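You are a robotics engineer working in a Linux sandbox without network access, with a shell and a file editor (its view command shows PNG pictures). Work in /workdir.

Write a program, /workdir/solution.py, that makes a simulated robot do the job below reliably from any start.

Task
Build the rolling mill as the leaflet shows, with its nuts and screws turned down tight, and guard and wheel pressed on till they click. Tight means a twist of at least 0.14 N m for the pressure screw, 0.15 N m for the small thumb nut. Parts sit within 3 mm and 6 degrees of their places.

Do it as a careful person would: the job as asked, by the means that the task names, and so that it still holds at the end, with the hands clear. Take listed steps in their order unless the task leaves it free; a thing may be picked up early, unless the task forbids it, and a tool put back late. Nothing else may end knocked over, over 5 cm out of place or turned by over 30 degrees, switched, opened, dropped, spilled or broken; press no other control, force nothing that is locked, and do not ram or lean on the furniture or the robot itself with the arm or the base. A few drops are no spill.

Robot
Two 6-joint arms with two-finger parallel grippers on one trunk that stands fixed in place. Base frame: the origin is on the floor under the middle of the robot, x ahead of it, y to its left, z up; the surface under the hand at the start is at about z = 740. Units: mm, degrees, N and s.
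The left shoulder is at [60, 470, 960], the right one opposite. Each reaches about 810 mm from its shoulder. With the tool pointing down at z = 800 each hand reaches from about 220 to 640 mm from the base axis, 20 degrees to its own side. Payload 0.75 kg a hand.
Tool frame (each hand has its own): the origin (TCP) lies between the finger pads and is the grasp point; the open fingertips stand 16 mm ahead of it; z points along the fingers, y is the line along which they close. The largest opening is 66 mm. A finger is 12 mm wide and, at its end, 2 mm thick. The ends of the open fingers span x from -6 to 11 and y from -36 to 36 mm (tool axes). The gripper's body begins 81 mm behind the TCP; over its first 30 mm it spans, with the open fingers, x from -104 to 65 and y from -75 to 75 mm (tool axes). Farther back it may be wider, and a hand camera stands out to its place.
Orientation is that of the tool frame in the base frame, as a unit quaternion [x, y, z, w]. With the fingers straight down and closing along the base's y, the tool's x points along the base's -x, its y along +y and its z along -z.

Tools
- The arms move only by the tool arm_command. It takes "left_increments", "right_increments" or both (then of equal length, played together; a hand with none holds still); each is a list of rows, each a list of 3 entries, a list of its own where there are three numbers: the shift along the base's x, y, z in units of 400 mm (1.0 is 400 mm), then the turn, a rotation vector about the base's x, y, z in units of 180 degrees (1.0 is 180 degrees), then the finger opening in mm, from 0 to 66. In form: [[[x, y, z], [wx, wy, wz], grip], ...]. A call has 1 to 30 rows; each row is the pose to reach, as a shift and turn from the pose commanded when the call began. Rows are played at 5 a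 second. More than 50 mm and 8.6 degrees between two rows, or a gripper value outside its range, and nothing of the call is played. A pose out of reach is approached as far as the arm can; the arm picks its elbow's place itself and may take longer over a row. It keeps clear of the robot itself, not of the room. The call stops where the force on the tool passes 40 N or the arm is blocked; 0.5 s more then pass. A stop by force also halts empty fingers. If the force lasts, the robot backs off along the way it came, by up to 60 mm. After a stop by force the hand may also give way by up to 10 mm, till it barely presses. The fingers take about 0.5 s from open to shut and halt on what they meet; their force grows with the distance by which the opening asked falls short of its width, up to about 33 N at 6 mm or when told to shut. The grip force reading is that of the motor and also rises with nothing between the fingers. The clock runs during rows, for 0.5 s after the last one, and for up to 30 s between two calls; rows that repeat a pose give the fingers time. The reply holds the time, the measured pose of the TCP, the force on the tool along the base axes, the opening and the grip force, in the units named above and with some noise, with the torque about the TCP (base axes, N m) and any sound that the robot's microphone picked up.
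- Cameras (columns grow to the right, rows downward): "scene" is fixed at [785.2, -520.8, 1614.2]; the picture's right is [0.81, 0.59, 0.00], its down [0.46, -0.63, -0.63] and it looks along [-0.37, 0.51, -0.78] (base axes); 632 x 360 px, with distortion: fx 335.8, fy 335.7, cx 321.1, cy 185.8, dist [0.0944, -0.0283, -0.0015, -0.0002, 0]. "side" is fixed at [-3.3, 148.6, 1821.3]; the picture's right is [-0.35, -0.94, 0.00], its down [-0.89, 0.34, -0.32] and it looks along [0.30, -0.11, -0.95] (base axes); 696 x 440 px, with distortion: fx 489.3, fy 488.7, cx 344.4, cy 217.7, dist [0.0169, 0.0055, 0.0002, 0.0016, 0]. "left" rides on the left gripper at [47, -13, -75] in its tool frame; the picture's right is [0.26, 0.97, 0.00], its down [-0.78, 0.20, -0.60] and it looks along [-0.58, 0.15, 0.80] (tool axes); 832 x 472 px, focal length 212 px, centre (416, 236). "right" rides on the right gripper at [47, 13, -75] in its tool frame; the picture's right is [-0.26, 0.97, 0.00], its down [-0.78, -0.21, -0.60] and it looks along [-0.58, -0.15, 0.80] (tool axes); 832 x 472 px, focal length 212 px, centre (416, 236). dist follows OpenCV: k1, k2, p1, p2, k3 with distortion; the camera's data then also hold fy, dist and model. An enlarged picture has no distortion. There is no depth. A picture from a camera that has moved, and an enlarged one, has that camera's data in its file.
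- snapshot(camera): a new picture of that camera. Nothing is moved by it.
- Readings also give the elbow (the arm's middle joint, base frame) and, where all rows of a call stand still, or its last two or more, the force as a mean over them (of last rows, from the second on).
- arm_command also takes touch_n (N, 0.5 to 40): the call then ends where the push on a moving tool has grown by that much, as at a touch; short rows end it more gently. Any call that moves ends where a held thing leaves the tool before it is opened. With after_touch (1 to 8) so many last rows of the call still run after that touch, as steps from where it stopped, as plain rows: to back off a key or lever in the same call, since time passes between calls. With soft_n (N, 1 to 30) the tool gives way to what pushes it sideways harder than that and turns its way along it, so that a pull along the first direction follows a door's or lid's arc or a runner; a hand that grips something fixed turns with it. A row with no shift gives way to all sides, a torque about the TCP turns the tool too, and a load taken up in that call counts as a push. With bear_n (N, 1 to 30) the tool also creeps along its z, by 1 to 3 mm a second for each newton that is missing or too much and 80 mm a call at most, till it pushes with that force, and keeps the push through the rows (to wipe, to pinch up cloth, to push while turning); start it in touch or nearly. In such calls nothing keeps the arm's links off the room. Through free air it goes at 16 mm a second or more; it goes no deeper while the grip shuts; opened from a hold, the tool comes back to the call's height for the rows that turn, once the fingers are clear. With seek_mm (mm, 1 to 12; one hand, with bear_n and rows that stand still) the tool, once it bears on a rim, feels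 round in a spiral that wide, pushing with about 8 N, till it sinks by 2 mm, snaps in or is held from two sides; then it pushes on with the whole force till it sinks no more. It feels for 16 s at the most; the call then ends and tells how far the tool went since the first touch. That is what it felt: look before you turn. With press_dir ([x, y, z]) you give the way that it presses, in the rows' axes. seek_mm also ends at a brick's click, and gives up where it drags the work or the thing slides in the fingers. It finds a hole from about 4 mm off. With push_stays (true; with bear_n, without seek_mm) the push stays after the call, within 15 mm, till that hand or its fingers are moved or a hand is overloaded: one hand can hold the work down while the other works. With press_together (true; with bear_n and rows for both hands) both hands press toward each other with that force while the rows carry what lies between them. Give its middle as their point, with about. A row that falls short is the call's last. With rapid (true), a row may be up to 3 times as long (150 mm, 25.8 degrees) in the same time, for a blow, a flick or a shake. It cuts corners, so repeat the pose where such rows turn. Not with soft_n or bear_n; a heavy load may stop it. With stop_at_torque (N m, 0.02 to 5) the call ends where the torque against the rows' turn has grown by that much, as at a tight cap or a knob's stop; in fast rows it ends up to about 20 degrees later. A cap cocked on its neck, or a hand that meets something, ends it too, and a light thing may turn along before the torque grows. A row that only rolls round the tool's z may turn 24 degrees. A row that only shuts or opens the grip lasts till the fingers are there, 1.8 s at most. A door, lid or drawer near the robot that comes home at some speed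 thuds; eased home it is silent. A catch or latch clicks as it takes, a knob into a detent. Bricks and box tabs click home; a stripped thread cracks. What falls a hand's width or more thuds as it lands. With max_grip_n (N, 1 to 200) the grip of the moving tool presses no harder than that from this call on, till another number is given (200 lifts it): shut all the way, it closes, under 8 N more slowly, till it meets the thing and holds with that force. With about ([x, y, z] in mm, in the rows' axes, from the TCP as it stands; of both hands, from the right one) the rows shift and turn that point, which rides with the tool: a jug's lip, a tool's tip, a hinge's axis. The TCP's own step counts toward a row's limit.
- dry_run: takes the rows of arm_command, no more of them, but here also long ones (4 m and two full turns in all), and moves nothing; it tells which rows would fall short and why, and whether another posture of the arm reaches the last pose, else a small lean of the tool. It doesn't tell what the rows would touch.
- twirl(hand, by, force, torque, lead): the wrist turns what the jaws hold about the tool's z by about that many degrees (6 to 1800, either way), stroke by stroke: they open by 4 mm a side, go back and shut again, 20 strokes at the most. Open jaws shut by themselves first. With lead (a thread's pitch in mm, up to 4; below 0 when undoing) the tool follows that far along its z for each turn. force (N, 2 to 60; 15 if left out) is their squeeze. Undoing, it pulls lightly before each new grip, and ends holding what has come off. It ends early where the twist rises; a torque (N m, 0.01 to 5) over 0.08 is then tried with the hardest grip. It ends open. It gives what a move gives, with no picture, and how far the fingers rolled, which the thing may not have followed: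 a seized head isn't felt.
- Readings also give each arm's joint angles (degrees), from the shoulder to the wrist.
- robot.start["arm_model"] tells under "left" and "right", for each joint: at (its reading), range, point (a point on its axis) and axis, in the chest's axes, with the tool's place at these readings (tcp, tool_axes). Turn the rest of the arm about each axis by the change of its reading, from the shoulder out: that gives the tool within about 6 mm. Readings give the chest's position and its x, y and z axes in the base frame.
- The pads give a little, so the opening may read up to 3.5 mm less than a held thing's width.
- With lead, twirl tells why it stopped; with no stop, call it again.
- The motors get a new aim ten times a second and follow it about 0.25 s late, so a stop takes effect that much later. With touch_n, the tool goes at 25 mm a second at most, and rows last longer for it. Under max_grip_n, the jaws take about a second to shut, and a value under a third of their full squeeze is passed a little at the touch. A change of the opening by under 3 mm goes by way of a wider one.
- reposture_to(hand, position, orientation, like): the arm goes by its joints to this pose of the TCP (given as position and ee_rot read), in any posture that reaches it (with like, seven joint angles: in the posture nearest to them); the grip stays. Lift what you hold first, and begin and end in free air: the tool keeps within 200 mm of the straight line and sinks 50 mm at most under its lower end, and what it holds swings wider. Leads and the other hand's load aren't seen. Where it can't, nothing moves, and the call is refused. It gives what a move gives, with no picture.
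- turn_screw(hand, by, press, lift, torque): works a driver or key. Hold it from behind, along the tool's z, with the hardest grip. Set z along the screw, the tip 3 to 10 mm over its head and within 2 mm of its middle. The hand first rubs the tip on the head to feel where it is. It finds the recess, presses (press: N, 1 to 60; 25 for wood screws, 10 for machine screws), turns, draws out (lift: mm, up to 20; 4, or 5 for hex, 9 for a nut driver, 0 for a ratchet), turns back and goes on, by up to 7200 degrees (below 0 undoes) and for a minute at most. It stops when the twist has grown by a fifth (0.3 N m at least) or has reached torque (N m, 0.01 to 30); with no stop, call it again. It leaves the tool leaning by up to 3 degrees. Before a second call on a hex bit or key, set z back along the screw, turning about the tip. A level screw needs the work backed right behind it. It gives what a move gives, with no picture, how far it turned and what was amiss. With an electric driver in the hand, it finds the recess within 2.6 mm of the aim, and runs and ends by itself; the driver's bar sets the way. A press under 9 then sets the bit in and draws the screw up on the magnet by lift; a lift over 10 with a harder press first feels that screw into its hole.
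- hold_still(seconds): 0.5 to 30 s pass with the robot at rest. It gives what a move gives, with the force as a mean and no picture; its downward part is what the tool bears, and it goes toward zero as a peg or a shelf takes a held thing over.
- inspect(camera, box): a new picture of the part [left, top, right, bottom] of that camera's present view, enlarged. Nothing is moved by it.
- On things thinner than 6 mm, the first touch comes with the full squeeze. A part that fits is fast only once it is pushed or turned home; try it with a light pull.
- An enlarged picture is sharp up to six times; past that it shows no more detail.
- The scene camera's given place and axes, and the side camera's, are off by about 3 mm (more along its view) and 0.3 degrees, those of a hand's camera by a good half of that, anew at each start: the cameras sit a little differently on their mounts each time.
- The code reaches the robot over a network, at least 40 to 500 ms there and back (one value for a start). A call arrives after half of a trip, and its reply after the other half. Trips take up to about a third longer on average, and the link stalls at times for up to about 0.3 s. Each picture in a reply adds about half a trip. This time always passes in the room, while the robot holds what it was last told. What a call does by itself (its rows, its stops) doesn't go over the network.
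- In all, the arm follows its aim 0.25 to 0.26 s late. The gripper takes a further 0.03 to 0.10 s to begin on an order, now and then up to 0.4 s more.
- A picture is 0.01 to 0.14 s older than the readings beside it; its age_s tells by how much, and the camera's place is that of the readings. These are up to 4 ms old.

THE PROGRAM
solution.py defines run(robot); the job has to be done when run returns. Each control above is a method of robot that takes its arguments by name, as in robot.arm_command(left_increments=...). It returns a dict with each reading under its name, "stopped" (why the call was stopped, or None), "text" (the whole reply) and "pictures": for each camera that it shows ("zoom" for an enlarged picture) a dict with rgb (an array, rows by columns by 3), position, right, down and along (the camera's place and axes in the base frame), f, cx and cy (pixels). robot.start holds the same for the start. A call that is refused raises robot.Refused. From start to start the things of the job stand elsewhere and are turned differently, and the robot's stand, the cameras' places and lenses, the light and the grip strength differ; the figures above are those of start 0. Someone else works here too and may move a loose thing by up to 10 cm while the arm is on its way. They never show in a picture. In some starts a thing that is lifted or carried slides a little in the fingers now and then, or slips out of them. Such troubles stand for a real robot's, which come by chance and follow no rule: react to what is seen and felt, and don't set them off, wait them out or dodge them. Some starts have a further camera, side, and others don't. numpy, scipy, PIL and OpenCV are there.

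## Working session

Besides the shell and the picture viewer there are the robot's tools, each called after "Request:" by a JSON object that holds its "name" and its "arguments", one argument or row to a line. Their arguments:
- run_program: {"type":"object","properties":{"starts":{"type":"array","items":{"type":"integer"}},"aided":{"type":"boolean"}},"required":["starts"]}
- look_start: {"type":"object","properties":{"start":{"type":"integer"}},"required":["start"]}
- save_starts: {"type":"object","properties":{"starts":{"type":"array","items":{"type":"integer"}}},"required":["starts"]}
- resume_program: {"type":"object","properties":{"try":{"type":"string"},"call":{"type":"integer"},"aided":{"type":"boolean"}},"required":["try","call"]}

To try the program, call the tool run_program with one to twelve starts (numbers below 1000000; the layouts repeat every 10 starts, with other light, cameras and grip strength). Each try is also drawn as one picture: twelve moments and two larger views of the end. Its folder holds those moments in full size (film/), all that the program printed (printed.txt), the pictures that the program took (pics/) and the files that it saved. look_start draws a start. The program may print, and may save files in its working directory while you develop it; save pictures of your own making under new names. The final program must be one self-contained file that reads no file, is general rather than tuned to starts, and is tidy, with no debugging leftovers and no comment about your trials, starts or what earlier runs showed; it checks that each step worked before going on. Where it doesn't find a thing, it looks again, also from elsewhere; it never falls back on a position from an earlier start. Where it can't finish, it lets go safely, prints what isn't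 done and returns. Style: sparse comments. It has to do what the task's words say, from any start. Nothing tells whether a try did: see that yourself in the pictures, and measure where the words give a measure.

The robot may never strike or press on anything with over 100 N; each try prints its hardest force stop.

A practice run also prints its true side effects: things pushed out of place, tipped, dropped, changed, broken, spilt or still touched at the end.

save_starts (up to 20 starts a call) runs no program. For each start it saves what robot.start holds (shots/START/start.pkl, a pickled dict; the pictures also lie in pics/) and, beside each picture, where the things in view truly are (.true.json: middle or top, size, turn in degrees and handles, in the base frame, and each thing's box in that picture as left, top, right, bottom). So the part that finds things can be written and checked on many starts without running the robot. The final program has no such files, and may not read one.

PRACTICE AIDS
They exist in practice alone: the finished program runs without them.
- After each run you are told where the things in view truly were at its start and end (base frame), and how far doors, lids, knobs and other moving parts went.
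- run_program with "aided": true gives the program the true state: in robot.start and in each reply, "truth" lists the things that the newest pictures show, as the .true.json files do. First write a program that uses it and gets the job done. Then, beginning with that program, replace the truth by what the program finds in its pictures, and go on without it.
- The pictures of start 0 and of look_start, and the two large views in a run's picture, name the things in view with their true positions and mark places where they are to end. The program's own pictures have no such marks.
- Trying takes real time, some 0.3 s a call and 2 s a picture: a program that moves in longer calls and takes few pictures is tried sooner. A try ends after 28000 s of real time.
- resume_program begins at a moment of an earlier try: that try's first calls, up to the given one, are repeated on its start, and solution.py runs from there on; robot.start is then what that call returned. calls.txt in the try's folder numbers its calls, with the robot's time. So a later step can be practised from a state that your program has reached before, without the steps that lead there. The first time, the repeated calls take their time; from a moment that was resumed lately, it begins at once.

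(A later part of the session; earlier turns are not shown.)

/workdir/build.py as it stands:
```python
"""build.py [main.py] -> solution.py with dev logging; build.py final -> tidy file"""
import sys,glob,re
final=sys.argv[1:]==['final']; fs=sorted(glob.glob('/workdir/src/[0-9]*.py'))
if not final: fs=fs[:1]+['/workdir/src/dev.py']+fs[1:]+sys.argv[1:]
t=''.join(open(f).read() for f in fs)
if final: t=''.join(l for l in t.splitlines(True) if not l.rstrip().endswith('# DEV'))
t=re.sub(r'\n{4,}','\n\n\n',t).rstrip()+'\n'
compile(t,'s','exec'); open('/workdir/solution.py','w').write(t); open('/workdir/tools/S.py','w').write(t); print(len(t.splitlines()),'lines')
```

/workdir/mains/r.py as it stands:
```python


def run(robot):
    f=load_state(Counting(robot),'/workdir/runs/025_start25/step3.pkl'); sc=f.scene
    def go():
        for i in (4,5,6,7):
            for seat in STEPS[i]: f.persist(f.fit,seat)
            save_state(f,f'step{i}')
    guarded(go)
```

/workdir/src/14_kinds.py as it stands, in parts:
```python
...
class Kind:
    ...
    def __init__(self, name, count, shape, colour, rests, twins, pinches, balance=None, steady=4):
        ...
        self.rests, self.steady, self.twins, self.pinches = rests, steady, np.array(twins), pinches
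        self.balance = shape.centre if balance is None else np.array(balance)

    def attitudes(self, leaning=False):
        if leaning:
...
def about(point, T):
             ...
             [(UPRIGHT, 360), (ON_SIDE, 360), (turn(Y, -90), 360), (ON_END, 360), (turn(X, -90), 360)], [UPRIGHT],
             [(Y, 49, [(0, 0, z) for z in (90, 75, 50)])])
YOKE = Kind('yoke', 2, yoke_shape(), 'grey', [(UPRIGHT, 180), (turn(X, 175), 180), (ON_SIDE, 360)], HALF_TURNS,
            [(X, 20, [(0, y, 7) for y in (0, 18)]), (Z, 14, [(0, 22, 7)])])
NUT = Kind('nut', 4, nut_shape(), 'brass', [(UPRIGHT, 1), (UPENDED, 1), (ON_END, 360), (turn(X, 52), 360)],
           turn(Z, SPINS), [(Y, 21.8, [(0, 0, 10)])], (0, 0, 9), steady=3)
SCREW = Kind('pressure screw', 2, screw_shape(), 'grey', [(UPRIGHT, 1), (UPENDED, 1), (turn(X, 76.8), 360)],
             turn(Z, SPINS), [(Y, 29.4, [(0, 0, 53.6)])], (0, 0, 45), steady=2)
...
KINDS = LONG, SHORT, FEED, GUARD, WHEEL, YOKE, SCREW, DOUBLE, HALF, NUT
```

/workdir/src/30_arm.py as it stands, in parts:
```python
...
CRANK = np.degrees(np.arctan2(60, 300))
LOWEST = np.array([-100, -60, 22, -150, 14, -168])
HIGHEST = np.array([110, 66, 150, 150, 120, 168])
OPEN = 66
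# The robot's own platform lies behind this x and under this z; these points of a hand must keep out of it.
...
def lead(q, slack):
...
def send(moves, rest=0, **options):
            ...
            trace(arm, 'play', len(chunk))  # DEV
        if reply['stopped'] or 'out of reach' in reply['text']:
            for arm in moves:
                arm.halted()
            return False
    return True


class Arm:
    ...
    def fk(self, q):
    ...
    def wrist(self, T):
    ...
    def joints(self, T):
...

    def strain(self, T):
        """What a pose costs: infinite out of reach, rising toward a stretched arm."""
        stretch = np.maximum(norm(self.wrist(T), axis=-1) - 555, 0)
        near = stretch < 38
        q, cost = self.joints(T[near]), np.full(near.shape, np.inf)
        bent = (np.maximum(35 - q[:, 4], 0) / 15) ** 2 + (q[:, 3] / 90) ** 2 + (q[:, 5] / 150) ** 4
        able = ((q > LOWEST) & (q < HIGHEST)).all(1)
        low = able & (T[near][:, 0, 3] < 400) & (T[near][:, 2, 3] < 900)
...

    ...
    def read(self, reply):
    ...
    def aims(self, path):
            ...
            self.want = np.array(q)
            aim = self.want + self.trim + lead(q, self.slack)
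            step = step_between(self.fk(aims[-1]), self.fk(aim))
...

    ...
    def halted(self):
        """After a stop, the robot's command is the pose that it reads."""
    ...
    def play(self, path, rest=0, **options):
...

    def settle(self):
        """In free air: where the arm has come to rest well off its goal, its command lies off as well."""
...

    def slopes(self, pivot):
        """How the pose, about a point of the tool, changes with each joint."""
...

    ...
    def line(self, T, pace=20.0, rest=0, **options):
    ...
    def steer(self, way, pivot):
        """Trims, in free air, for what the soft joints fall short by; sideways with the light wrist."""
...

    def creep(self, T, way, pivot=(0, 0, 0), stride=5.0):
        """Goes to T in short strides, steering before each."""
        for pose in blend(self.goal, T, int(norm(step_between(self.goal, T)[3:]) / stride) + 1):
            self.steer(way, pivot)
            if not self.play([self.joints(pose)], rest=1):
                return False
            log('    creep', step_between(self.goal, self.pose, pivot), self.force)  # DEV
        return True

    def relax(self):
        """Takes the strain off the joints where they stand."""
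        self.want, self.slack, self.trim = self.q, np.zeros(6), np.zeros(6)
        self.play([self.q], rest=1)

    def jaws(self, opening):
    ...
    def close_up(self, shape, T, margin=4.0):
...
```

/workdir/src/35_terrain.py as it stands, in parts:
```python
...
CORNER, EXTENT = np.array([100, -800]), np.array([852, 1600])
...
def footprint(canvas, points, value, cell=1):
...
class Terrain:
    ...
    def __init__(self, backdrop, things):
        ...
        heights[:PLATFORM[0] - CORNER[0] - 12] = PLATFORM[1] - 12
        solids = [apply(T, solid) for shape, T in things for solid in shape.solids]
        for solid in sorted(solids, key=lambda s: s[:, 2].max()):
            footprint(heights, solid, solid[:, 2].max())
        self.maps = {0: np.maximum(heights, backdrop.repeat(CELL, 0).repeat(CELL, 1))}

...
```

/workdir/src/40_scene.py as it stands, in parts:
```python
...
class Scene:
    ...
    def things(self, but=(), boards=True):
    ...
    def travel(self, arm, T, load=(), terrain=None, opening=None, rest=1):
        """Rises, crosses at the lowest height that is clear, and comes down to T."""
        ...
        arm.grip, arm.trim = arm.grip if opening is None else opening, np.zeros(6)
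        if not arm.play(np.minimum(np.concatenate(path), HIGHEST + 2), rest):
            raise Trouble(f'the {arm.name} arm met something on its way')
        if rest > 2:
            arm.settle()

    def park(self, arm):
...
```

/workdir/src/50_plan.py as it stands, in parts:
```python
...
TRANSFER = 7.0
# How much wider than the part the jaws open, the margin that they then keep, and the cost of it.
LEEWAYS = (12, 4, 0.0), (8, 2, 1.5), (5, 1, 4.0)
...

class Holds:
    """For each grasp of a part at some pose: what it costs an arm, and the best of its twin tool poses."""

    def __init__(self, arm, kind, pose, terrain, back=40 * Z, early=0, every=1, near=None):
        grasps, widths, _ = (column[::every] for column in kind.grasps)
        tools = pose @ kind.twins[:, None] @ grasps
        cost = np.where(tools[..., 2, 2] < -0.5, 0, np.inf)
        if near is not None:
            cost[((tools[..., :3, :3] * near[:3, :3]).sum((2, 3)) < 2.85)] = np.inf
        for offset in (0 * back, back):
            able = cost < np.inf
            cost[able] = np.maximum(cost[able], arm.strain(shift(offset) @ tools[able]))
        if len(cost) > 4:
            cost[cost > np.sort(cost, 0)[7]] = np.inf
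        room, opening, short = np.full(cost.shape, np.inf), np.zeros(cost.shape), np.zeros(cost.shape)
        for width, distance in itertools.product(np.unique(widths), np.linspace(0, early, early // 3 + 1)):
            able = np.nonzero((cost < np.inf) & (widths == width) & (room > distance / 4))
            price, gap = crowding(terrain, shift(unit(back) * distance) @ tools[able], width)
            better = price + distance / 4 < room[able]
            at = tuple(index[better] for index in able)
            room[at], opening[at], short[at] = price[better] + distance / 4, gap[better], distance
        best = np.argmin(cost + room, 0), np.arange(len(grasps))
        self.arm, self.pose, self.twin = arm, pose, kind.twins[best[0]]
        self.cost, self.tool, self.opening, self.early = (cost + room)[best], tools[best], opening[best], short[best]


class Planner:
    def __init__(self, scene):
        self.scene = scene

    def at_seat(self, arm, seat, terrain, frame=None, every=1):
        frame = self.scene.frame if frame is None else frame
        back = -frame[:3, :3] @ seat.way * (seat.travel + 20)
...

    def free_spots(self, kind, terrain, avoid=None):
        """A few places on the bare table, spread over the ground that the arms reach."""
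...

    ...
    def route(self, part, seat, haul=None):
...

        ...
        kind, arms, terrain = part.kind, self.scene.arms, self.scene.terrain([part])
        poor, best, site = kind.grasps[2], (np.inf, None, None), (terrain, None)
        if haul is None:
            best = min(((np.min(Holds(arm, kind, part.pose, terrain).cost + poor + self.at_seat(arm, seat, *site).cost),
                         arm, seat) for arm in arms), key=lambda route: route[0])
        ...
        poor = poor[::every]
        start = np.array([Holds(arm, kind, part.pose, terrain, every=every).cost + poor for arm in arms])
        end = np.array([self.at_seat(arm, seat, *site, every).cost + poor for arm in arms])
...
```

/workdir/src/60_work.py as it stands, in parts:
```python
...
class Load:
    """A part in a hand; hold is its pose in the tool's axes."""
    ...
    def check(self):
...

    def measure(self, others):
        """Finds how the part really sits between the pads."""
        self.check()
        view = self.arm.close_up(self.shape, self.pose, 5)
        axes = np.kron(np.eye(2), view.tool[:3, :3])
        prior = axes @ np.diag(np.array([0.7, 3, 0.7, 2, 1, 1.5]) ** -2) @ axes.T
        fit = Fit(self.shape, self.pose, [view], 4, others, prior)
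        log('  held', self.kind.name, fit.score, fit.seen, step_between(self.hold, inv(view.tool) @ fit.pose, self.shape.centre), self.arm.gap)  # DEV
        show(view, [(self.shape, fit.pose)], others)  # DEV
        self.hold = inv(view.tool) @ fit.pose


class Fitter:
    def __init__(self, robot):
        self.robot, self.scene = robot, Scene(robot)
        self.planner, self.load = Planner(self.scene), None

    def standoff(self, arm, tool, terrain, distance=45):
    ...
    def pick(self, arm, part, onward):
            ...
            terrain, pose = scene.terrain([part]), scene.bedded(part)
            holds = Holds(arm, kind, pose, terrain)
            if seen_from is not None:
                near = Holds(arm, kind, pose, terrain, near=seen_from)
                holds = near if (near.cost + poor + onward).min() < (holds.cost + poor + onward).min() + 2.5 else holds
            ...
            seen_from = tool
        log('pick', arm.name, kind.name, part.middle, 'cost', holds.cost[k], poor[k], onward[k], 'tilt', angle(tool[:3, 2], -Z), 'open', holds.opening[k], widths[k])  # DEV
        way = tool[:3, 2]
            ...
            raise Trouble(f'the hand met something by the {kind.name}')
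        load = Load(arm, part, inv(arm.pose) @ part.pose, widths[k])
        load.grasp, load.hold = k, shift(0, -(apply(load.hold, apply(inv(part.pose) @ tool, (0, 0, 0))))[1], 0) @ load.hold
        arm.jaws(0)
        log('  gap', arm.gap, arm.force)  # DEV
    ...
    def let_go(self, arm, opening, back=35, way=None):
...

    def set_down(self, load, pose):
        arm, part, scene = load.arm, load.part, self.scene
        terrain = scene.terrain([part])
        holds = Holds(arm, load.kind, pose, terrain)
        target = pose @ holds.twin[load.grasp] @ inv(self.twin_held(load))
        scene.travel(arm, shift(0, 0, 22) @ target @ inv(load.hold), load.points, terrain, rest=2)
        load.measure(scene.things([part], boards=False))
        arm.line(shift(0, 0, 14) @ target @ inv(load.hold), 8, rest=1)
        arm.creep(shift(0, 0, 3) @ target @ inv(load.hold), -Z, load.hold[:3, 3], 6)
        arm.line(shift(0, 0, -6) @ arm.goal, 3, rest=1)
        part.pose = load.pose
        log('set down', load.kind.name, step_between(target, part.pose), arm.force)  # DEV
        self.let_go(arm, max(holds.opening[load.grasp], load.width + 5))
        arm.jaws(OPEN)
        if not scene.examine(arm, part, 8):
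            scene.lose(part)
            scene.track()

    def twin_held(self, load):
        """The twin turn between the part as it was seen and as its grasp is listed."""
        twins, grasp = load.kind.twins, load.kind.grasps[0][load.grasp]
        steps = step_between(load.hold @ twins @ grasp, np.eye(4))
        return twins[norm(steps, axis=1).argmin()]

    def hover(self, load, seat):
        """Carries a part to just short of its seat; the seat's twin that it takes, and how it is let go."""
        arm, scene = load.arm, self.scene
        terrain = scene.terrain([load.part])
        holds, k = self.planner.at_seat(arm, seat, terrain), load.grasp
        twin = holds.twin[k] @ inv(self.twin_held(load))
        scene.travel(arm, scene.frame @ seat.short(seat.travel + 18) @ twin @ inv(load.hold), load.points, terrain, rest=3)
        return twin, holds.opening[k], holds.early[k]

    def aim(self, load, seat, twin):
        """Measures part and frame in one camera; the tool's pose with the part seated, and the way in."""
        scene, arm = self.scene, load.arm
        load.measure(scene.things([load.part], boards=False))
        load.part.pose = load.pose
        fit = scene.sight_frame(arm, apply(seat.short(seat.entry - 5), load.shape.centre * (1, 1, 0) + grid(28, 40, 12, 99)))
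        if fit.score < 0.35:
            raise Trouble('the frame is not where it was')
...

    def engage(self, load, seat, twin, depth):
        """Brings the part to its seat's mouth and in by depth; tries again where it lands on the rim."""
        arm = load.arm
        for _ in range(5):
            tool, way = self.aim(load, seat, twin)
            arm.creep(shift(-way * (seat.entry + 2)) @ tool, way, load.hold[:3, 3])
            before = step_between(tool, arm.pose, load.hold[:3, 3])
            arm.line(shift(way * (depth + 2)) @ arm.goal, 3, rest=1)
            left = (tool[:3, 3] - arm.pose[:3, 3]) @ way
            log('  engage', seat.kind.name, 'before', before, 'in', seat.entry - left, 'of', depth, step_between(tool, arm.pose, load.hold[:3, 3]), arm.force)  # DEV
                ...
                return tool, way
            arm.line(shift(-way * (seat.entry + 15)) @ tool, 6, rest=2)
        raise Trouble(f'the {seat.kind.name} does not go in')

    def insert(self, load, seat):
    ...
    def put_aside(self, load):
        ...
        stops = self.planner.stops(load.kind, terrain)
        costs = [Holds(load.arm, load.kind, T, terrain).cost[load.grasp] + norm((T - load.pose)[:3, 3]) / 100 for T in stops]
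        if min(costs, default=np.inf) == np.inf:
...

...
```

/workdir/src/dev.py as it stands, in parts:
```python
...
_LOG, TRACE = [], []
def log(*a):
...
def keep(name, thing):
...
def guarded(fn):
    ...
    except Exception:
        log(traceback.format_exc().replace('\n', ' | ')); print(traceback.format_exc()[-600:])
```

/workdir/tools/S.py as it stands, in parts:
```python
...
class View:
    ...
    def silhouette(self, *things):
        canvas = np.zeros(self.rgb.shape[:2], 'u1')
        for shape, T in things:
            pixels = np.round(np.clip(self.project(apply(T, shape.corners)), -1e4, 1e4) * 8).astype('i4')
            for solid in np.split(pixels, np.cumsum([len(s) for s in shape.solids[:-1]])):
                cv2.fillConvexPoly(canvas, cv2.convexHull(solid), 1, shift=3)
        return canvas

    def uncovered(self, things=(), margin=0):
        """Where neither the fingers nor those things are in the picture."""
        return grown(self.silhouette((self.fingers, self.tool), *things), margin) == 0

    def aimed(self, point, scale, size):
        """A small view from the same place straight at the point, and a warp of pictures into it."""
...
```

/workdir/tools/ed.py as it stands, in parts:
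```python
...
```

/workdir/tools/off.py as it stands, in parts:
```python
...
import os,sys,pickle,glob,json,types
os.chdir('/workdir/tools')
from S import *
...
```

View /workdir/pics/m.png

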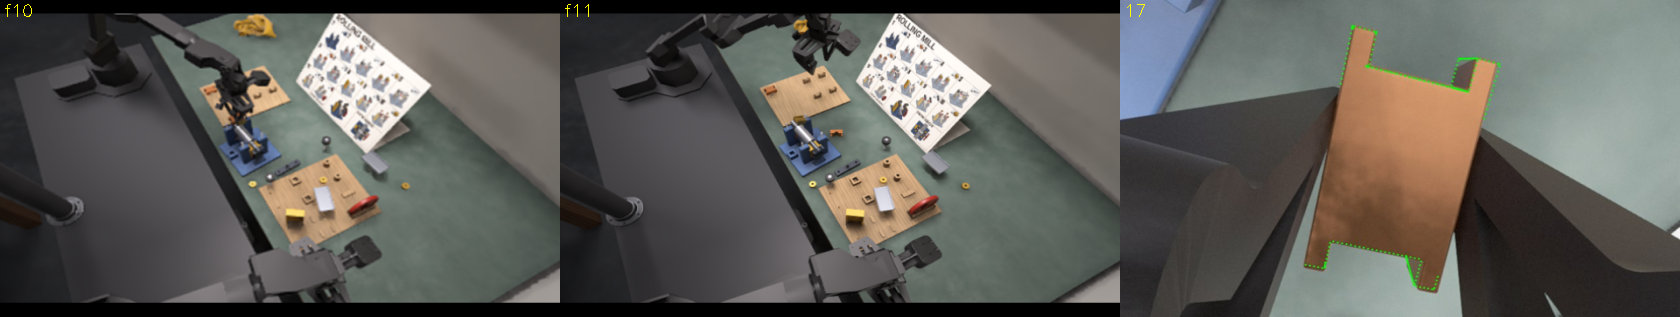

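```bash
cd /workdir
cat > /tmp/e4.py <<'EOF'
import sys; sys.path.insert(0,'/workdir/tools')
from ed import *
A='30_arm.py'
sub(A,"""LOWEST = np.array([-100, -60, 22, -150, 14, -168])
HIGHEST = np.array([110, 66, 150, 150, 120, 168])
""","""LOWEST = np.array([-100, -60, 18, -160, 8, -173])
HIGHEST = np.array([110, 69.5, 160, 160, 125, 173])
""")
sub(A,'''    def strain(self, T):
        """What a pose costs: infinite out of reach, rising toward a stretched arm."""
        stretch = np.maximum(norm(self.wrist(T), axis=-1) - 555, 0)
        near = stretch < 38
''','''    def strain(self, T, reserve=4):
        """What a pose costs: rising toward a stretched arm, infinite without that reserve in each joint."""
        stretch = np.maximum(norm(self.wrist(T), axis=-1) - 555, 0)
        near = stretch < 44 - 1.5 * reserve
''')
sub(A,"able = ((q > LOWEST) & (q < HIGHEST)).all(1)","able = ((q > LOWEST + reserve) & (q < HIGHEST - reserve)).all(1)")
sub(A,"aim = self.want + self.trim + lead(q, self.slack)","aim = np.clip(self.want + self.trim + lead(q, self.slack), LOWEST, HIGHEST)")
sub('40_scene.py',"np.minimum(np.concatenate(path), HIGHEST + 2)","np.concatenate(path)")
sub(A,'''        if reply['stopped'] or 'out of reach' in reply['text']:
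            for arm in moves:
                arm.halted()
            return False
''','''        if reply['stopped']:
            for arm in moves:
                arm.halted()
        if reply['stopped'] or 'out of reach' in reply['text']:
            return False
''')
between(A,'    def settle(self):','    def slopes(','''    def settle(self, anyhow=False):
        """In free air: where the arm has come to rest well off its goal, its command is set anew."""
        miss = step_between(self.goal, self.pose)
        if anyhow or norm(miss[:3]) > 3 or norm(miss[3:]) > 12:
            self.aim = np.clip(self.want + lead(self.want, self.slack), LOWEST, HIGHEST)
            T = self.fk(self.aim)
            try:
                self.read(self.robot.reposture_to(
                    hand=self.name, position=T[:3, 3].tolist(), like=list(self.reply[self.name + '_joint angles']),
                    orientation=Rotation.from_matrix(T[:3, :3]).as_quat().tolist()))
            except self.robot.Refused as refusal:
                raise Trouble(f'the {self.name} arm cannot go there: {refusal}') from None
            log('  settle', miss, step_between(self.goal, self.pose), self.reply['clock'])  # DEV

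''')
between(A,'    def creep(self,','    def relax(','''    def creep(self, T, way, pivot=(0, 0, 0), stride=5.0):
        """Goes to T in short strides, steering before each; False where it meets something."""
        for pose in blend(self.goal, T, int(norm(step_between(self.goal, T)[3:]) / stride) + 1):
            lag = step_between(self.pose, self.goal, pivot)[3:] @ way
            self.steer(way, pivot)
            if not self.play([self.joints(pose)], rest=1):
                return False
            log('    creep', step_between(self.goal, self.pose, pivot), self.force)  # DEV
            if step_between(self.pose, self.goal, pivot)[3:] @ way > max(lag + 2.5, 4.2):
                return False
        return True

''')
P='50_plan.py'
between(P,'class Holds:','class Planner:','''class Holds:
    """For each grasp of a part at some pose: what it costs an arm, and the best of its twin tool poses.

    With a load, its own grasp is the only one, and may use up the reserves that planning keeps.
    """

    def __init__(self, arm, kind, pose, terrain, back=40 * Z, early=0, every=1, near=None, load=None):
        grasps, widths = (column[::every] for column in kind.grasps[:2])
        if load:
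            grasps, widths = inv(load.hold)[None], np.array([load.width])
        tools = pose @ kind.twins[:, None] @ grasps
        cost = np.where(tools[..., 2, 2] < (-0.3 if load else -0.5), 0, np.inf)
        if near is not None:
            cost[((tools[..., :3, :3] * near[:3, :3]).sum((2, 3)) < 2.85)] = np.inf
        for offset in (0 * back, back):
            able = cost < np.inf
            cost[able] = np.maximum(cost[able], arm.strain(shift(offset) @ tools[able], 0 if load else 4))
        if len(cost) > 8 and not load:
            cost[cost > np.sort(cost, 0)[7]] = np.inf
        room, opening, short = np.full(cost.shape, np.inf), np.zeros(cost.shape), np.zeros(cost.shape)
        for width, distance in itertools.product(np.unique(widths), np.linspace(0, early, early // 3 + 1)):
            able = np.nonzero((cost < np.inf) & (widths == width) & (room > distance / 4))
            price, gap = crowding(terrain, shift(unit(back) * distance) @ tools[able], width, LEEWAYS[:3 + bool(load)])
            better = price + distance / 4 < room[able]
            at = tuple(index[better] for index in able)
            room[at], opening[at], short[at] = price[better] + distance / 4, gap[better], distance
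        best = np.argmin(cost + room, 0), np.arange(len(grasps))
        self.arm, self.pose, self.twin = arm, pose, kind.twins[best[0]]
        self.cost, self.tool, self.opening, self.early = (cost + room)[best], tools[best], opening[best], short[best]


''')
between(P,'# How much wider','class Holds:','''# How much wider than the part the jaws open, the margin that they then keep sideways and below, and the cost.
LEEWAYS = (12, 4, 2, 0.0), (8, 2, 1.3, 1.5), (5, 1, 0.9, 4.0), (4, 0, -2.5, 12.0)


def crowding(terrain, tools, width, leeways):
    """The cost of what stands round each tool pose, and how far the jaws may open there."""
    cost, opening, left = np.full(len(tools), np.inf), np.zeros(len(tools)), np.arange(len(tools))
    left = left[terrain.room(tools, BODY_POINTS, 4 * leeways[-1][1] + 1) > leeways[-1][2] + 3]
    tight = 2.0 * (terrain.room(tools[left], BODY_POINTS, 12) < 10)
    for spare, margin, below, price in leeways[::-1]:
        gap = min(width + spare, OPEN)
        fits = terrain.room(tools[left], finger_skin(gap), margin) > below
        left, tight = left[fits], tight[fits]
        cost[left], opening[left] = price + tight, gap
    return cost, opening


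''')
between(P,'    def at_seat(','    def free_spots(','''    def at_seat(self, arm, seat, terrain, frame=None, every=1, load=None):
        frame = self.scene.frame if frame is None else frame
        if seat.kind in (NUT, SCREW):
            holds = Holds(arm, seat.kind, frame @ seat.short(seat.entry / 2), terrain, 25 * Z, 0, every, load=load)
            holds.cost[holds.tool[:, 2, 2] > (-0.985 if load else -0.999)] = np.inf
            return holds
        back = -frame[:3, :3] @ seat.way * (seat.travel + 20)
        return Holds(arm, seat.kind, frame @ seat.pose, terrain, back, seat.early, every, load=load)

''')
W='60_work.py'
sub(W,"        load.grasp, load.hold = k, shift(0, -(apply(load.hold, apply(inv(part.pose) @ tool, (0, 0, 0))))[1], 0) @ load.hold\n",
"        load.hold = shift(0, -(inv(arm.pose) @ tool)[1, 3], 0) @ load.hold\n")
between(W,'    def measure(self, others):','class Fitter:','''    def measure(self, others):
        """Finds how the part really sits between the pads: it may have slid or swung there."""
        self.check()
        view = self.arm.close_up(self.shape, self.pose, 7)
        axes = np.kron(np.eye(2), view.tool[:3, :3])
        prior = axes @ np.diag(np.array([0.7, 4, 0.7, 3, 1, 2.5]) ** -2) @ axes.T
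        fit = Fit(self.shape, self.pose, [view], 4, others, prior)
        if fit.score < 0.85 * self.kind.clearest:
            for slant, (x, z) in itertools.product((0, 9, -9, 20, -20), ((0, 0), (0, 6), (6, 2), (-6, 2))):
                rival = Fit(self.shape, view.tool @ shift(x, 0, z) @ turn(Y, slant) @ self.hold, [view], 5, others, prior)
                fit = rival if rival.score > fit.score + 0.04 and rival.seen > 0.8 * fit.seen else fit
        log('  held', self.kind.name, fit.score, fit.seen, step_between(self.hold, inv(view.tool) @ fit.pose, self.shape.centre), self.arm.gap)  # DEV
        show(view, [(self.shape, fit.pose)], others)  # DEV
        self.hold = inv(view.tool) @ fit.pose


''')
between(W,'    def set_down(self, load, pose):','    def aim(','''    def set_down(self, load, pose):
        arm, part, scene = load.arm, load.part, self.scene
        terrain = scene.terrain([part])
        for height in (22, 14):
            holds = Holds(arm, load.kind, pose, terrain, load=load)
            if holds.cost[0] == np.inf:
                raise Trouble(f'the {load.kind.name} cannot be put down as it is held')
            if height > 20:
                scene.travel(arm, shift(0, 0, height) @ holds.tool[0], load.points, terrain, rest=3)
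                load.measure(scene.things([part], boards=False))
        arm.line(shift(0, 0, height) @ holds.tool[0], 8, rest=1)
        if arm.creep(shift(0, 0, 3) @ holds.tool[0], -Z, load.hold[:3, 3], 6):
            arm.line(shift(0, 0, -6) @ arm.goal, 3, rest=1)
        log('set down', load.kind.name, step_between(holds.tool[0], arm.pose), arm.force)  # DEV
        if arm.pose[2, 3] > holds.tool[0, 2, 3] + 7:
            raise Trouble(f'something is in the way of putting the {load.kind.name} down')
        load.check()
        part.pose = load.pose
        self.let_go(arm, holds.opening[0])
        arm.jaws(OPEN)
        if not scene.examine(arm, part, 8):
            scene.lose(part)
            scene.track()

    def hover(self, load, seat):
        """Carries a part to just short of its seat; the seat's twin that it takes, and how it is let go."""
        arm, scene = load.arm, self.scene
        terrain = scene.terrain([load.part])
        for _ in range(3):
            holds, before = self.planner.at_seat(arm, seat, terrain, load=load), load.hold
            if holds.cost[0] == np.inf:
                break
            T = scene.frame @ seat.short(seat.travel + 18) @ holds.twin[0] @ inv(load.hold)
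            scene.travel(arm, T, load.points, terrain, rest=3)
            load.measure(scene.things([load.part], boards=False))
            if norm(step_between(before, load.hold, load.shape.centre)) < 6:
                return holds.twin[0], holds.opening[0], holds.early[0]
        raise Trouble(f'the {load.kind.name} cannot be fitted as it is held')

''')
sub(W,'''        load.measure(scene.things([load.part], boards=False))
        load.part.pose = load.pose
''','''        load.part.pose = load.pose
''')
sub(W,'''            arm.creep(shift(-way * (seat.entry + 2)) @ tool, way, load.hold[:3, 3])
            before = step_between(tool, arm.pose, load.hold[:3, 3])
            arm.line(shift(way * (depth + 2)) @ arm.goal, 3, rest=1)
''','''            if arm.creep(shift(-way * (seat.entry + 2)) @ tool, way, load.hold[:3, 3]):
                before = step_between(tool, arm.pose, load.hold[:3, 3])  # DEV
                arm.line(shift(way * (depth + 2)) @ arm.goal, 3, rest=1)
''')
sub(W,"        arm = load.arm\n        for _ in range(5):\n            tool, way","        arm = load.arm\n        before = None  # DEV\n        for _ in range(5):\n            tool, way")
sub(W,'''            arm.line(shift(-way * (seat.entry + 15)) @ tool, 6, rest=2)
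''','''            arm.line(shift(-way * (max(left, seat.entry) + 14)) @ tool, 6, rest=3)
            load.measure(self.scene.things([load.part], boards=False))
''')
sub(W,"Holds(load.arm, load.kind, T, terrain).cost[load.grasp] +","Holds(load.arm, load.kind, T, terrain, load=load).cost[0] +")
sub(W,"            arm.settle()\n","            arm.settle(anyhow=True)\n")
K='14_kinds.py'
sub(K,"        self.balance = shape.centre if balance is None else np.array(balance)\n","        self.balance = shape.centre if balance is None else np.array(balance)\n        self.clearest = 0.65 if 'roller' in name or name == 'wheel' else 0.85\n")
sub('dev.py',"        log(traceback.format_exc().replace('\\n', ' | ')); print(traceback.format_exc()[-600:])","        log('EXC', ' | '.join(l.strip() for l in traceback.format_exc().splitlines()[-7:] if '^^' not in l and '~~' not in l)); print(traceback.format_exc()[-200:])\n    keep('trace', TRACE)")
EOF
python3 /tmp/e4.py; tools/R 024_start25/hauled "a=sc.busy; t=a.reply['clock']; log(t); a.settle(True); log(a.reply['text'][:300]); a.line(shift(20,0,30)@a.goal,rest=3); log(step_between(a.goal,a.pose))
for i in (5,6,7):
    for seat in STEPS[i]: f.persist(f.fit,seat)
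    save_state(f,f'step{i}')"
```

```text
2046 lines
resume call 196
```

Request:
{"name": "resume_program", "arguments": {
  "try": "024_start25",
  "call": 196
}}

```text
start 25: the program ran to its end; ended at 350 s after 44 calls; force stops 0; side effects: none; picture: runs/027_start25/film.png
truly, at the start (base frame, mm): mill frame middle [427.0, 41.0, 810.0], turned 98.0 degrees; long roller middle [459.0, 260.0, 773.0], turned 0.0 degrees; short roller middle [522.0, 274.0, 773.0], turned 0.0 degrees; half bearing middle [277.0, -68.0, 748.0], turned -101.0 degrees; double bearing middle [475.0, 407.0, 752.0], turned 64.0 degrees; half bearing middle [393.0, 330.0, 757.0], turned -90.0 degrees; feed table middle [634.0, -247.0, 773.0], turned 8.0 degrees; cheek yoke middle [310.0, -437.0, 749.0], turned -64.0 degrees; half bearing middle [406.0, 423.0, 748.0], turned -173.0 degrees; double bearing middle [562.0, 79.0, 756.0], turned -101.0 degrees; half bearing middle [321.0, 330.0, 757.0], turned -90.0 degrees; feed table middle [423.0, -287.0, 782.0], turned 162.0 degrees; cheek yoke middle [400.0, -113.0, 749.0], turned -84.0 degrees; pressure screw middle [551.0, -98.0, 770.0], turned 50.0 degrees; small thumb nut middle [685.0, -350.0, 747.0], turned 14.0 degrees; small thumb nut middle [272.0, -119.0, 747.0], turned 1.0 degrees
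truly, at the end (base frame, mm): mill frame middle [323.0, 6.0, 810.0], turned 97.0 degrees; long roller middle [459.0, 260.0, 773.0], turned 0.0 degrees; short roller middle [522.0, 274.0, 773.0], turned 0.0 degrees; half bearing middle [498.0, -533.0, 748.0], turned -91.0 degrees; double bearing middle [475.0, 407.0, 752.0], turned 64.0 degrees; half bearing middle [393.0, 330.0, 757.0], turned -90.0 degrees; feed table middle [634.0, -247.0, 773.0], turned 8.0 degrees; cheek yoke middle [310.0, -437.0, 749.0], turned -64.0 degrees; half bearing middle [406.0, 423.0, 748.0], turned -173.0 degrees; double bearing middle [562.0, 79.0, 756.0], turned -101.0 degrees; half bearing middle [321.0, 330.0, 757.0], turned -90.0 degrees; feed table middle [264.0, 12.0, 789.0], turned 97.0 degrees; cheek yoke middle [400.0, -113.0, 749.0], turned -84.0 degrees; pressure screw middle [551.0, -98.0, 770.0], turned 50.0 degrees; small thumb nut middle [685.0, -350.0, 747.0], turned 14.0 degrees; small thumb nut middle [272.0, -119.0, 747.0], turned 1.0 degrees
~^^^^^^
  File "solution.py", line 1947, in fetch
    raise Trouble(f'there is no way to bring a {seat.kind.name} to its place')
<run_path>.Trouble: there is no way to bring a feed table to its place
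```

```bash
cd /workdir; tools/L 27 | head -40; cd tools; cat > t13.py <<'EOF'
from off import *
f=state_of('/workdir/runs/024_start25/hauled.pkl'); sc=f.scene; pl=f.planner
for p in sc.parts:
    if p.kind is FEED:
        t=sc.terrain([p]); print(p.middle,p.pose[:3,2],[Holds(a,FEED,p.pose,t).cost.min() for a in sc.arms],[[pl.at_seat(a,s,t).cost.min() for a in sc.arms] for s in STEPS[5]],[pl.route(p,s)[0] for s in STEPS[5]])
EOF
python3 t13.py
```

```text
282.00
 settle [-0.53 -0.29 -0.08 0.08 -0.43 6.45] [-0.65 -0.49 0.22 1.79 -0.55 7.14] 283.00
clock: 283.0 left_position: [329.7, 101.4, 829.2] left_ee_rot: [0.569, 0.646, -0.337, 0.382] left_ft_force: [6.6, -4.4, -6.1] left_torque: [0.13, 0.0, -0.02] left_finger_
[-0.04 -0.45 -0.13 1.25 -0.12 3.09]
route feed table 1.41 right seat 282.00
 examine feed table 0.83 [0.86 0.94 0. 1. ] [-0.35 -1.4 0.12 0.02 0.28 1.56]
pick right feed table [ 423.75 -287.41 781.08] cost 0.17 1.09 0.15 tilt 19.94 open 55.80 43.80
 held feed table 0.83 0.91 [-0.42 0.08 0.18 0.25 0.49 -0.79] 43.80
 engage feed table before [ 0.73 -0.38 -0.12 1.12 3.35 25.94] in 7.56 of 9 [ 0.36 -0.16 -0.05 0.53 0.31 12.44] [0.6 3.3 3.4]
 in feed table early 0.00 [ 0.27 -0.16 -0.17 0.69 0.08 0.23] [0.6 3.1 6.1]
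seated feed table 0.86 1.00 [-0.18 0.06 -0.06 0.22 0.06 -0.4 ]
TROUBLE there is no way to bring a feed table to its place
 settle [ 0.82 -0.43 -0.03 1.42 1.05 5.25] [ 0.71 -0.54 -0.05 0.02 1.76 5.55] 330.60
TROUBLE there is no way to bring a feed table to its place
 settle [ 0.41 0.01 0.09 -0.58 1.33 0.65] [ 0.55 -0.1 -0. -0.27 1.63 3.15] 334.40
TROUBLE there is no way to bring a feed table to its place
 settle [ 0.32 -0. -0.09 -0.38 1.02 0.16] [ 0.55 -0.11 -0.05 -0.38 0.82 1.76] 338.10
TROUBLE there is no way to bring a feed table to its place
 settle [ 0.32 -0.01 -0.11 -0.45 0.56 0.04] [ 0.32 -0.01 -0.11 -0.55 0.36 0.54] 341.30
TROUBLE there is no way to bring a feed table to its place
 settle [ 0.44 -0.12 -0.1 -0.44 0.67 1.94] [ 0.57 -0.11 -0.19 -0.34 0.77 2.34] 344.20
TROUBLE there is no way to bring a feed table to its place
 settle [ 0.66 -0.11 -0.06 -0.74 0.77 3.14] [ 0.66 -0.11 -0.06 -0.74 0.87 3.54] 347.10
TROUBLE there is no way to bring a feed table to its place
 settle [ 0.77 -0.1 -0.04 -0.44 0.97 4.44] [ 0.78 -0.21 -0.04 -0.44 0.97 4.64] 350.10
TROUBLE there is no way to bring a feed table to its place
EXC return step(*details) | File "solution.py", line 1991, in fit | self.insert(self.fetch(seat), seat) | File "solution.py", line 1947, in fetch | raise Trouble(f'there 
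[ 423.72 -287.69  779.52] [ 0.02 -0.    1.  ] [np.float64(inf), np.float64(0.0063928787747313765)] [[np.float64(0.056727013515671894), np.float64(0.03111636286083774)], [np.float64(0.06042324897528692), np.float64(2.7141029958670257)]] [np.float64(1.4100072777101003), np.float64(4.686152080769836)]
[ 631.64 -247.48  777.37] [-0.01  0.    1.  ] [np.float64(inf), np.float64(inf)] [[np.float64(0.056727013515671894), np.float64(0.03111636286083774)], [np.float64(0.06042324897528692), np.float64(2.7141029958670257)]] [np.float64(inf), np.float64(inf)]
```

```bash
cd /workdir/tools; cat >> off.py <<'EOF'
def tmap(sc,but=(),marks=()):
    h=sc.terrain(but).maps[0]-TABLE; im=cv2.applyColorMap((np.clip(h/260,0,1)**.5*255).astype('u1'),cv2.COLORMAP_TURBO)
    im[(sc.inland.repeat(4,0).repeat(4,1)<=0)]//=2
    for p in marks: cv2.circle(im,(int(p[1]-CORNER[1]),int(p[0]-CORNER[0])),2,(255,255,255),-1)
    return im[::-1,::-1][100:,100:1500]
EOF
cat > t13.py <<'EOF'
from off import *
ims=[]
for n in range(10):
    f=surveyed(n); sc=f.scene
    bad=[]
    for p in sc.parts:
        t=sc.terrain([p]); c=min(Holds(a,p.kind,sc.bedded(p),t).cost.min() for a in sc.arms)
        if c>4: bad.append((p.kind.name,p.middle.round().tolist(),round(float(c),1)))
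    print(n,bad); ims.append(cv2.resize(tmap(sc,marks=[b[1] for b in bad]),None,fx=.55,fy=.55,interpolation=cv2.INTER_AREA))
cv2.imwrite('../pics/m.png',np.vstack([np.hstack([ims[a],ims[b]]) for a,b in ((5,2),(6,8),(0,9))]))
EOF
python3 t13.py
```

```text
0 [('guard', [599.0, 54.0, 796.0], 4.5)]
1 []
2 [('half bearing', [664.0, 343.0, 753.0], inf)]
3 [('yoke', [630.0, -442.0, 754.0], inf)]
4 [('guard', [724.0, -417.0, 795.0], inf)]
5 [('feed table', [632.0, -247.0, 777.0], inf)]
6 []
7 [('guard', [642.0, -141.0, 794.0], inf)]
8 []
9 [('feed table', [736.0, -176.0, 776.0], inf), ('yoke', [672.0, -327.0, 754.0], inf)]
```

View /workdir/pics/m.png

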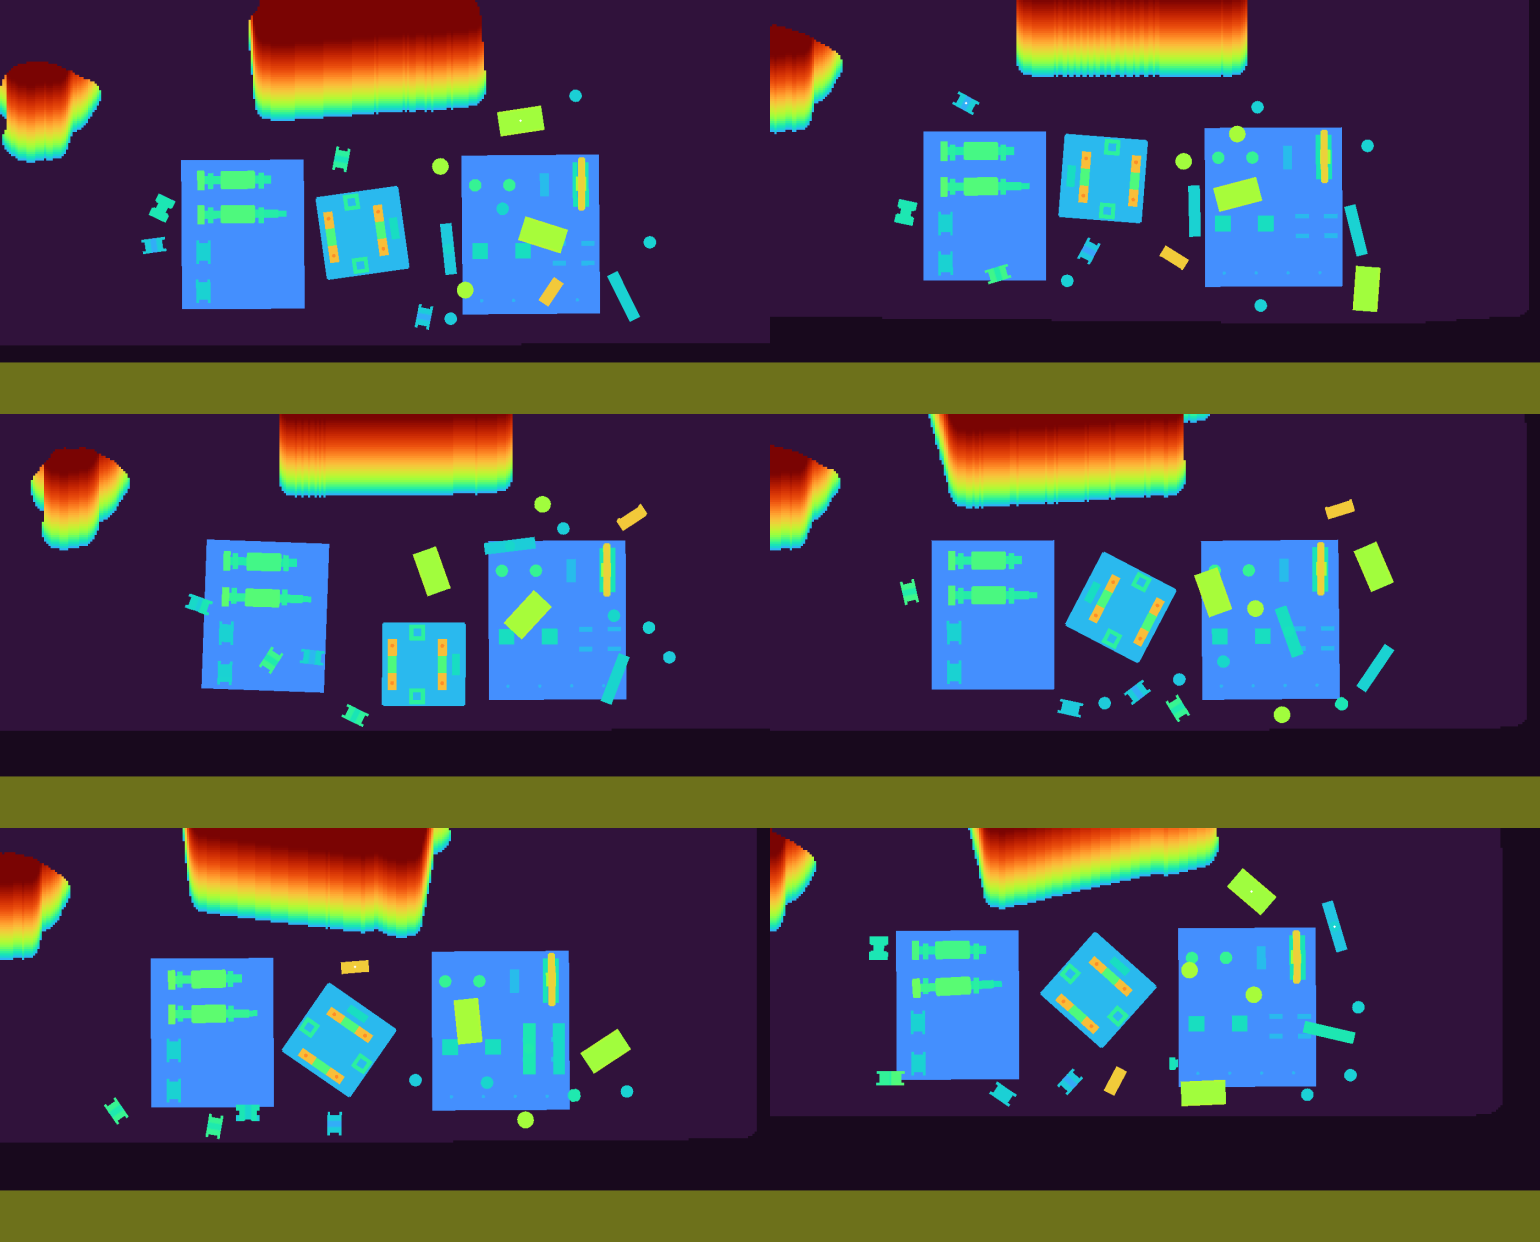

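```bash
cd /workdir; cat > /tmp/e5.py <<'EOF'
import sys; sys.path.insert(0,'/workdir/tools')
from ed import *
P='50_plan.py'
sub(P,'''    With a load, its own grasp is the only one, and may use up the reserves that planning keeps.
''','''    With a load, its own grasp is the only one, and may use up the reserves that planning keeps.
    Askew, the hand comes turned by that much, and the part follows as the jaws shut.
''')
sub(P,"near=None, load=None):\n        grasps, widths","near=None, load=None, askew=0):\n        grasps, widths")
sub(P,'''        cost = np.where(tools[..., 2, 2] < (-0.3 if load else -0.5), 0, np.inf)
''','''        cost = np.where(tools[..., 2, 2] < (0.1 if load else -0.1), np.maximum(tools[..., 2, 2] + 0.6, 0) * 6, np.inf)
        if askew:
            tools = placed(turn(Z, askew) @ tools, tools[..., :3, 3])
            cost += np.where(abs(tools[..., 2, 1]) < 0.25, 3 + abs(askew) / 5, np.inf)
            widths = np.minimum(widths + 20, OPEN - 5)
''')
sub(P,'''        for offset in (0 * back, back):
            able = cost < np.inf
            cost[able] = np.maximum(cost[able], arm.strain(shift(offset) @ tools[able], 0 if load else 4))
''','''        for offset in (0 * back, back):
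            able = cost < np.inf
            cost[able] += arm.strain(shift(offset) @ tools[able], 0 if load else 4) / 2
''')
sub(P,'''            better = price + distance / 4 < room[able]
''','''            if askew:
                skin = apply(inv(pose) @ tools[able], finger_skin(width + 5)[::3])
                price[kind.shape.distance(skin).min(1, initial=9) < 1] = np.inf
            better = price + distance / 4 < room[able]
''')
sub(P,"        self.arm, self.pose, self.twin = arm, pose, kind.twins[best[0]]\n","        self.twin, self.askew = kind.twins[best[0]], askew\n")
sub(P,'''class Planner:
''','''def pickings(arm, kind, pose, terrain, **options):
    """The holds to pick a part up with: square on, unless those are poor."""
    holds = [Holds(arm, kind, pose, terrain, **options)]
    if holds[0].cost.min() > 7 and norm(pose[:3, 3] - arm.shoulder) < 860:
        holds += [Holds(arm, kind, pose, terrain, askew=askew, **options) for askew in (14, -14, 24, -24, 36, -36)]
    return min(holds, key=lambda holds: holds.cost.min())


class Planner:
''')
sub(P,"best = min(((np.min(Holds(arm, kind, part.pose, terrain).cost","best = min(((np.min(pickings(arm, kind, pose, terrain).cost")
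sub(P,"start = np.array([Holds(arm, kind, part.pose, terrain, every=every)","start = np.array([pickings(arm, kind, pose, terrain, every=every)")
sub(P,"        poor, best, site = kind.grasps[2],","        pose = self.scene.bedded(part)\n        poor, best, site = kind.grasps[2],")
W='60_work.py'
sub(W,"holds = Holds(arm, kind, pose, terrain)\n            if seen_from is not None:\n                near = Holds(arm, kind, pose, terrain, near=seen_from)","holds = pickings(arm, kind, pose, terrain)\n            if seen_from is not None:\n                near = pickings(arm, kind, pose, terrain, near=seen_from)")
sub(W,"""        load = Load(arm, part, inv(arm.pose) @ part.pose, widths[k])
""","""        load = Load(arm, part, inv(arm.pose) @ about(tool[:3, 3], turn(Z, holds.askew)) @ part.pose, widths[k])
""")
sub(W,"'open', holds.opening[k], widths[k])","'open', holds.opening[k], widths[k], 'askew', holds.askew)")
K='14_kinds.py'
sub(K,"[(Y, 49, [(0, 0, z) for z in (90, 75, 50)])])","[(Y, 49, [(0, 0, z) for z in (90, 75, 50)]), (X, 20.4, [(0, y, z) for y in (22, -22) for z in (92, 70)])])")
sub(K,"[(0, y, 7) for y in (0, 18)]","[(0, y, 7) for y in (0, 18, 34)]")
EOF
python3 /tmp/e5.py; python3 build.py mains/r.py; cd tools; cat > t13.py <<'EOF'
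from off import *
import time
print({k.name:len(k.grasps[0]) for k in KINDS})
for n in range(10):
    f=surveyed(n); sc=f.scene
    bad=[]; t0=time.time()
    for p in sc.parts:
        t=sc.terrain([p]); h=min((pickings(a,p.kind,sc.bedded(p),t) for a in sc.arms),key=lambda h:h.cost.min()); c=h.cost+p.kind.grasps[2]; k=c.argmin()
        if c[k]>5: bad.append((p.kind.name,p.middle.round().tolist(),round(float(c[k]),1),h.askew,round(float(angle(h.tool[k,:3,2],-Z))),float(p.kind.grasps[1][k])))
    print(n,bad,round(time.time()-t0,1))
EOF
python3 t13.py
```

```text
2063 lines
{'long roller': 306, 'short roller': 306, 'feed table': 1316, 'guard': 2142, 'wheel': 290, 'yoke': 1252, 'pressure screw': 360, 'double bearing': 1560, 'half bearing': 1104, 'nut': 360}
0 [] 1.2
1 [] 1.2
2 [('yoke', [468.0, -72.0, 753.0], 6.0, 0, 20, 20.0), ('half bearing', [664.0, 343.0, 753.0], 8.2, -14, 21, 25.0)] 1.3
3 [('yoke', [630.0, -442.0, 754.0], 9.9, 14, 20, 20.0)] 1.2
4 [] 1.2
5 [('feed table', [632.0, -247.0, 777.0], 7.4, -14, 50, 43.8)] 1.2
6 [] 1.0
7 [] 1.3
8 [] 1.3
9 [('feed table', [736.0, -176.0, 776.0], inf, 0, 90, 43.8), ('yoke', [672.0, -327.0, 754.0], 6.8, 0, 30, 20.0)] 1.2
```

```bash
cd /workdir/tools; cat > t14.py <<'EOF'
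from off import *
f=surveyed(9); sc=f.scene; a=sc.arms[1]
p=[p for p in sc.parts if p.kind is FEED and p.middle[0]>700][0]; w=[p for p in sc.parts if p.kind is WHEEL][0]
print(p.middle,heading(p.pose),w.middle,a.errors[:6]); print([ (t['name'],t['centre']) for t in truth(9) if 'feed' in t['name']])
def best(t):
    out=[]
    for sk in (0,10,-10,14,-14,20,-20,24,-24,36,-36):
        h=Holds(a,FEED,sc.bedded(p),t,askew=sk); k=h.cost.argmin()
        if h.cost[k]<np.inf: out.append((sk,round(float(h.cost[k]),1),round(float(angle(h.tool[k,:3,2],-Z))),a.joints(h.tool[k]).round()[1:3].tolist()))
    return out
print(best(sc.terrain([p]))); print(best(sc.terrain([p,w]))); print(best(Terrain(sc.backdrop*0+TABLE,[])))
S.HIGHEST[1]=73; print(best(sc.terrain([p])))
EOF
python3 t14.py
```

```text
[ 735.67 -176.49  776.11] 139.52570411553975 [ 616.89 -256.65  794.38] [ 0.21  0.26 -0.21 -1.15 -0.13  0.41]
[('feed table', [369.0, -84.0, 773.0]), ('feed table', [738.0, -174.0, 773.0])]
[]
[(0, 0.6, 50, [59.0, 53.0]), (10, 6.8, 60, [63.0, 52.0]), (-10, 5.7, 50, [58.0, 55.0]), (-14, 6.8, 50, [58.0, 57.0]), (-20, 7.8, 40, [59.0, 49.0]), (-24, 8.5, 40, [59.0, 50.0]), (-36, 12.4, 40, [59.0, 49.0])]
[(0, 0.6, 50, [59.0, 53.0]), (10, 6.7, 60, [63.0, 52.0]), (-10, 5.7, 50, [58.0, 55.0]), (-14, 6.8, 50, [58.0, 57.0]), (-20, 7.8, 40, [59.0, 49.0]), (-24, 8.5, 40, [59.0, 50.0]), (-36, 12.4, 40, [59.0, 49.0])]
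[]
```

```bash
cd /workdir; cat > /tmp/e6.py <<'EOF'
import sys; sys.path.insert(0,'/workdir/tools')
from ed import *
sub('35_terrain.py','''        solids = [apply(T, solid) for shape, T in things for solid in shape.solids]
        for solid in sorted(solids, key=lambda s: s[:, 2].max()):
            footprint(heights, solid, solid[:, 2].max())
''','''        for shape, T in things:
            for solid, faces in zip(shape.solids, np.split(shape.faces @ inv(T), shape.starts[1:])):
                solid, roof = apply(T, solid), faces[faces[:, 2] > 0.05]
                low = np.clip(solid[:, :2].min(0) - CORNER, 0, EXTENT - 1).astype(int)
                high = np.clip(solid[:, :2].max(0) - CORNER + 2, 1, EXTENT).astype(int)
                patch, covered = heights[low[0]:high[0], low[1]:high[1]], np.zeros(high - low, 'u1')
                footprint(covered, solid[:, :2] - low, 1)
                cells = np.nonzero(covered)
                tops = -((np.transpose(cells) + low + CORNER) @ roof[:, :2].T + roof[:, 3]) / roof[:, 2]
                patch[cells] = np.maximum(patch[cells], np.clip(tops.min(1), solid[:, 2].mean(), solid[:, 2].max()))
''')
EOF
python3 /tmp/e6.py; python3 build.py mains/r.py; cd tools; python3 t14.py | tail -4 | head -1; python3 t13.py; python3 - <<'EOF'
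from off import *
import time
f=surveyed(9); sc=f.scene; t=time.time()
for i in range(10): sc.terrain()
print((time.time()-t)/10)
EOF
```

```text
2070 lines
[(10, 9.2, 50, [65.0, 43.0])]
{'long roller': 306, 'short roller': 306, 'feed table': 1316, 'guard': 2142, 'wheel': 290, 'yoke': 1252, 'pressure screw': 360, 'double bearing': 1560, 'half bearing': 1104, 'nut': 360}
0 [] 1.5
1 [] 1.3
2 [('yoke', [468.0, -72.0, 753.0], 6.0, 0, 20, 20.0), ('half bearing', [664.0, 343.0, 753.0], 7.8, -14, 31, 25.0)] 1.3
3 [] 1.2
4 [] 1.3
5 [('feed table', [632.0, -247.0, 777.0], 7.4, -14, 50, 43.8)] 1.4
6 [] 1.1
7 [] 1.4
8 [] 1.4
9 [('feed table', [736.0, -176.0, 776.0], inf, 0, 90, 43.8), ('yoke', [672.0, -327.0, 754.0], 6.8, 0, 30, 20.0)] 1.3
0.013981866836547851
```

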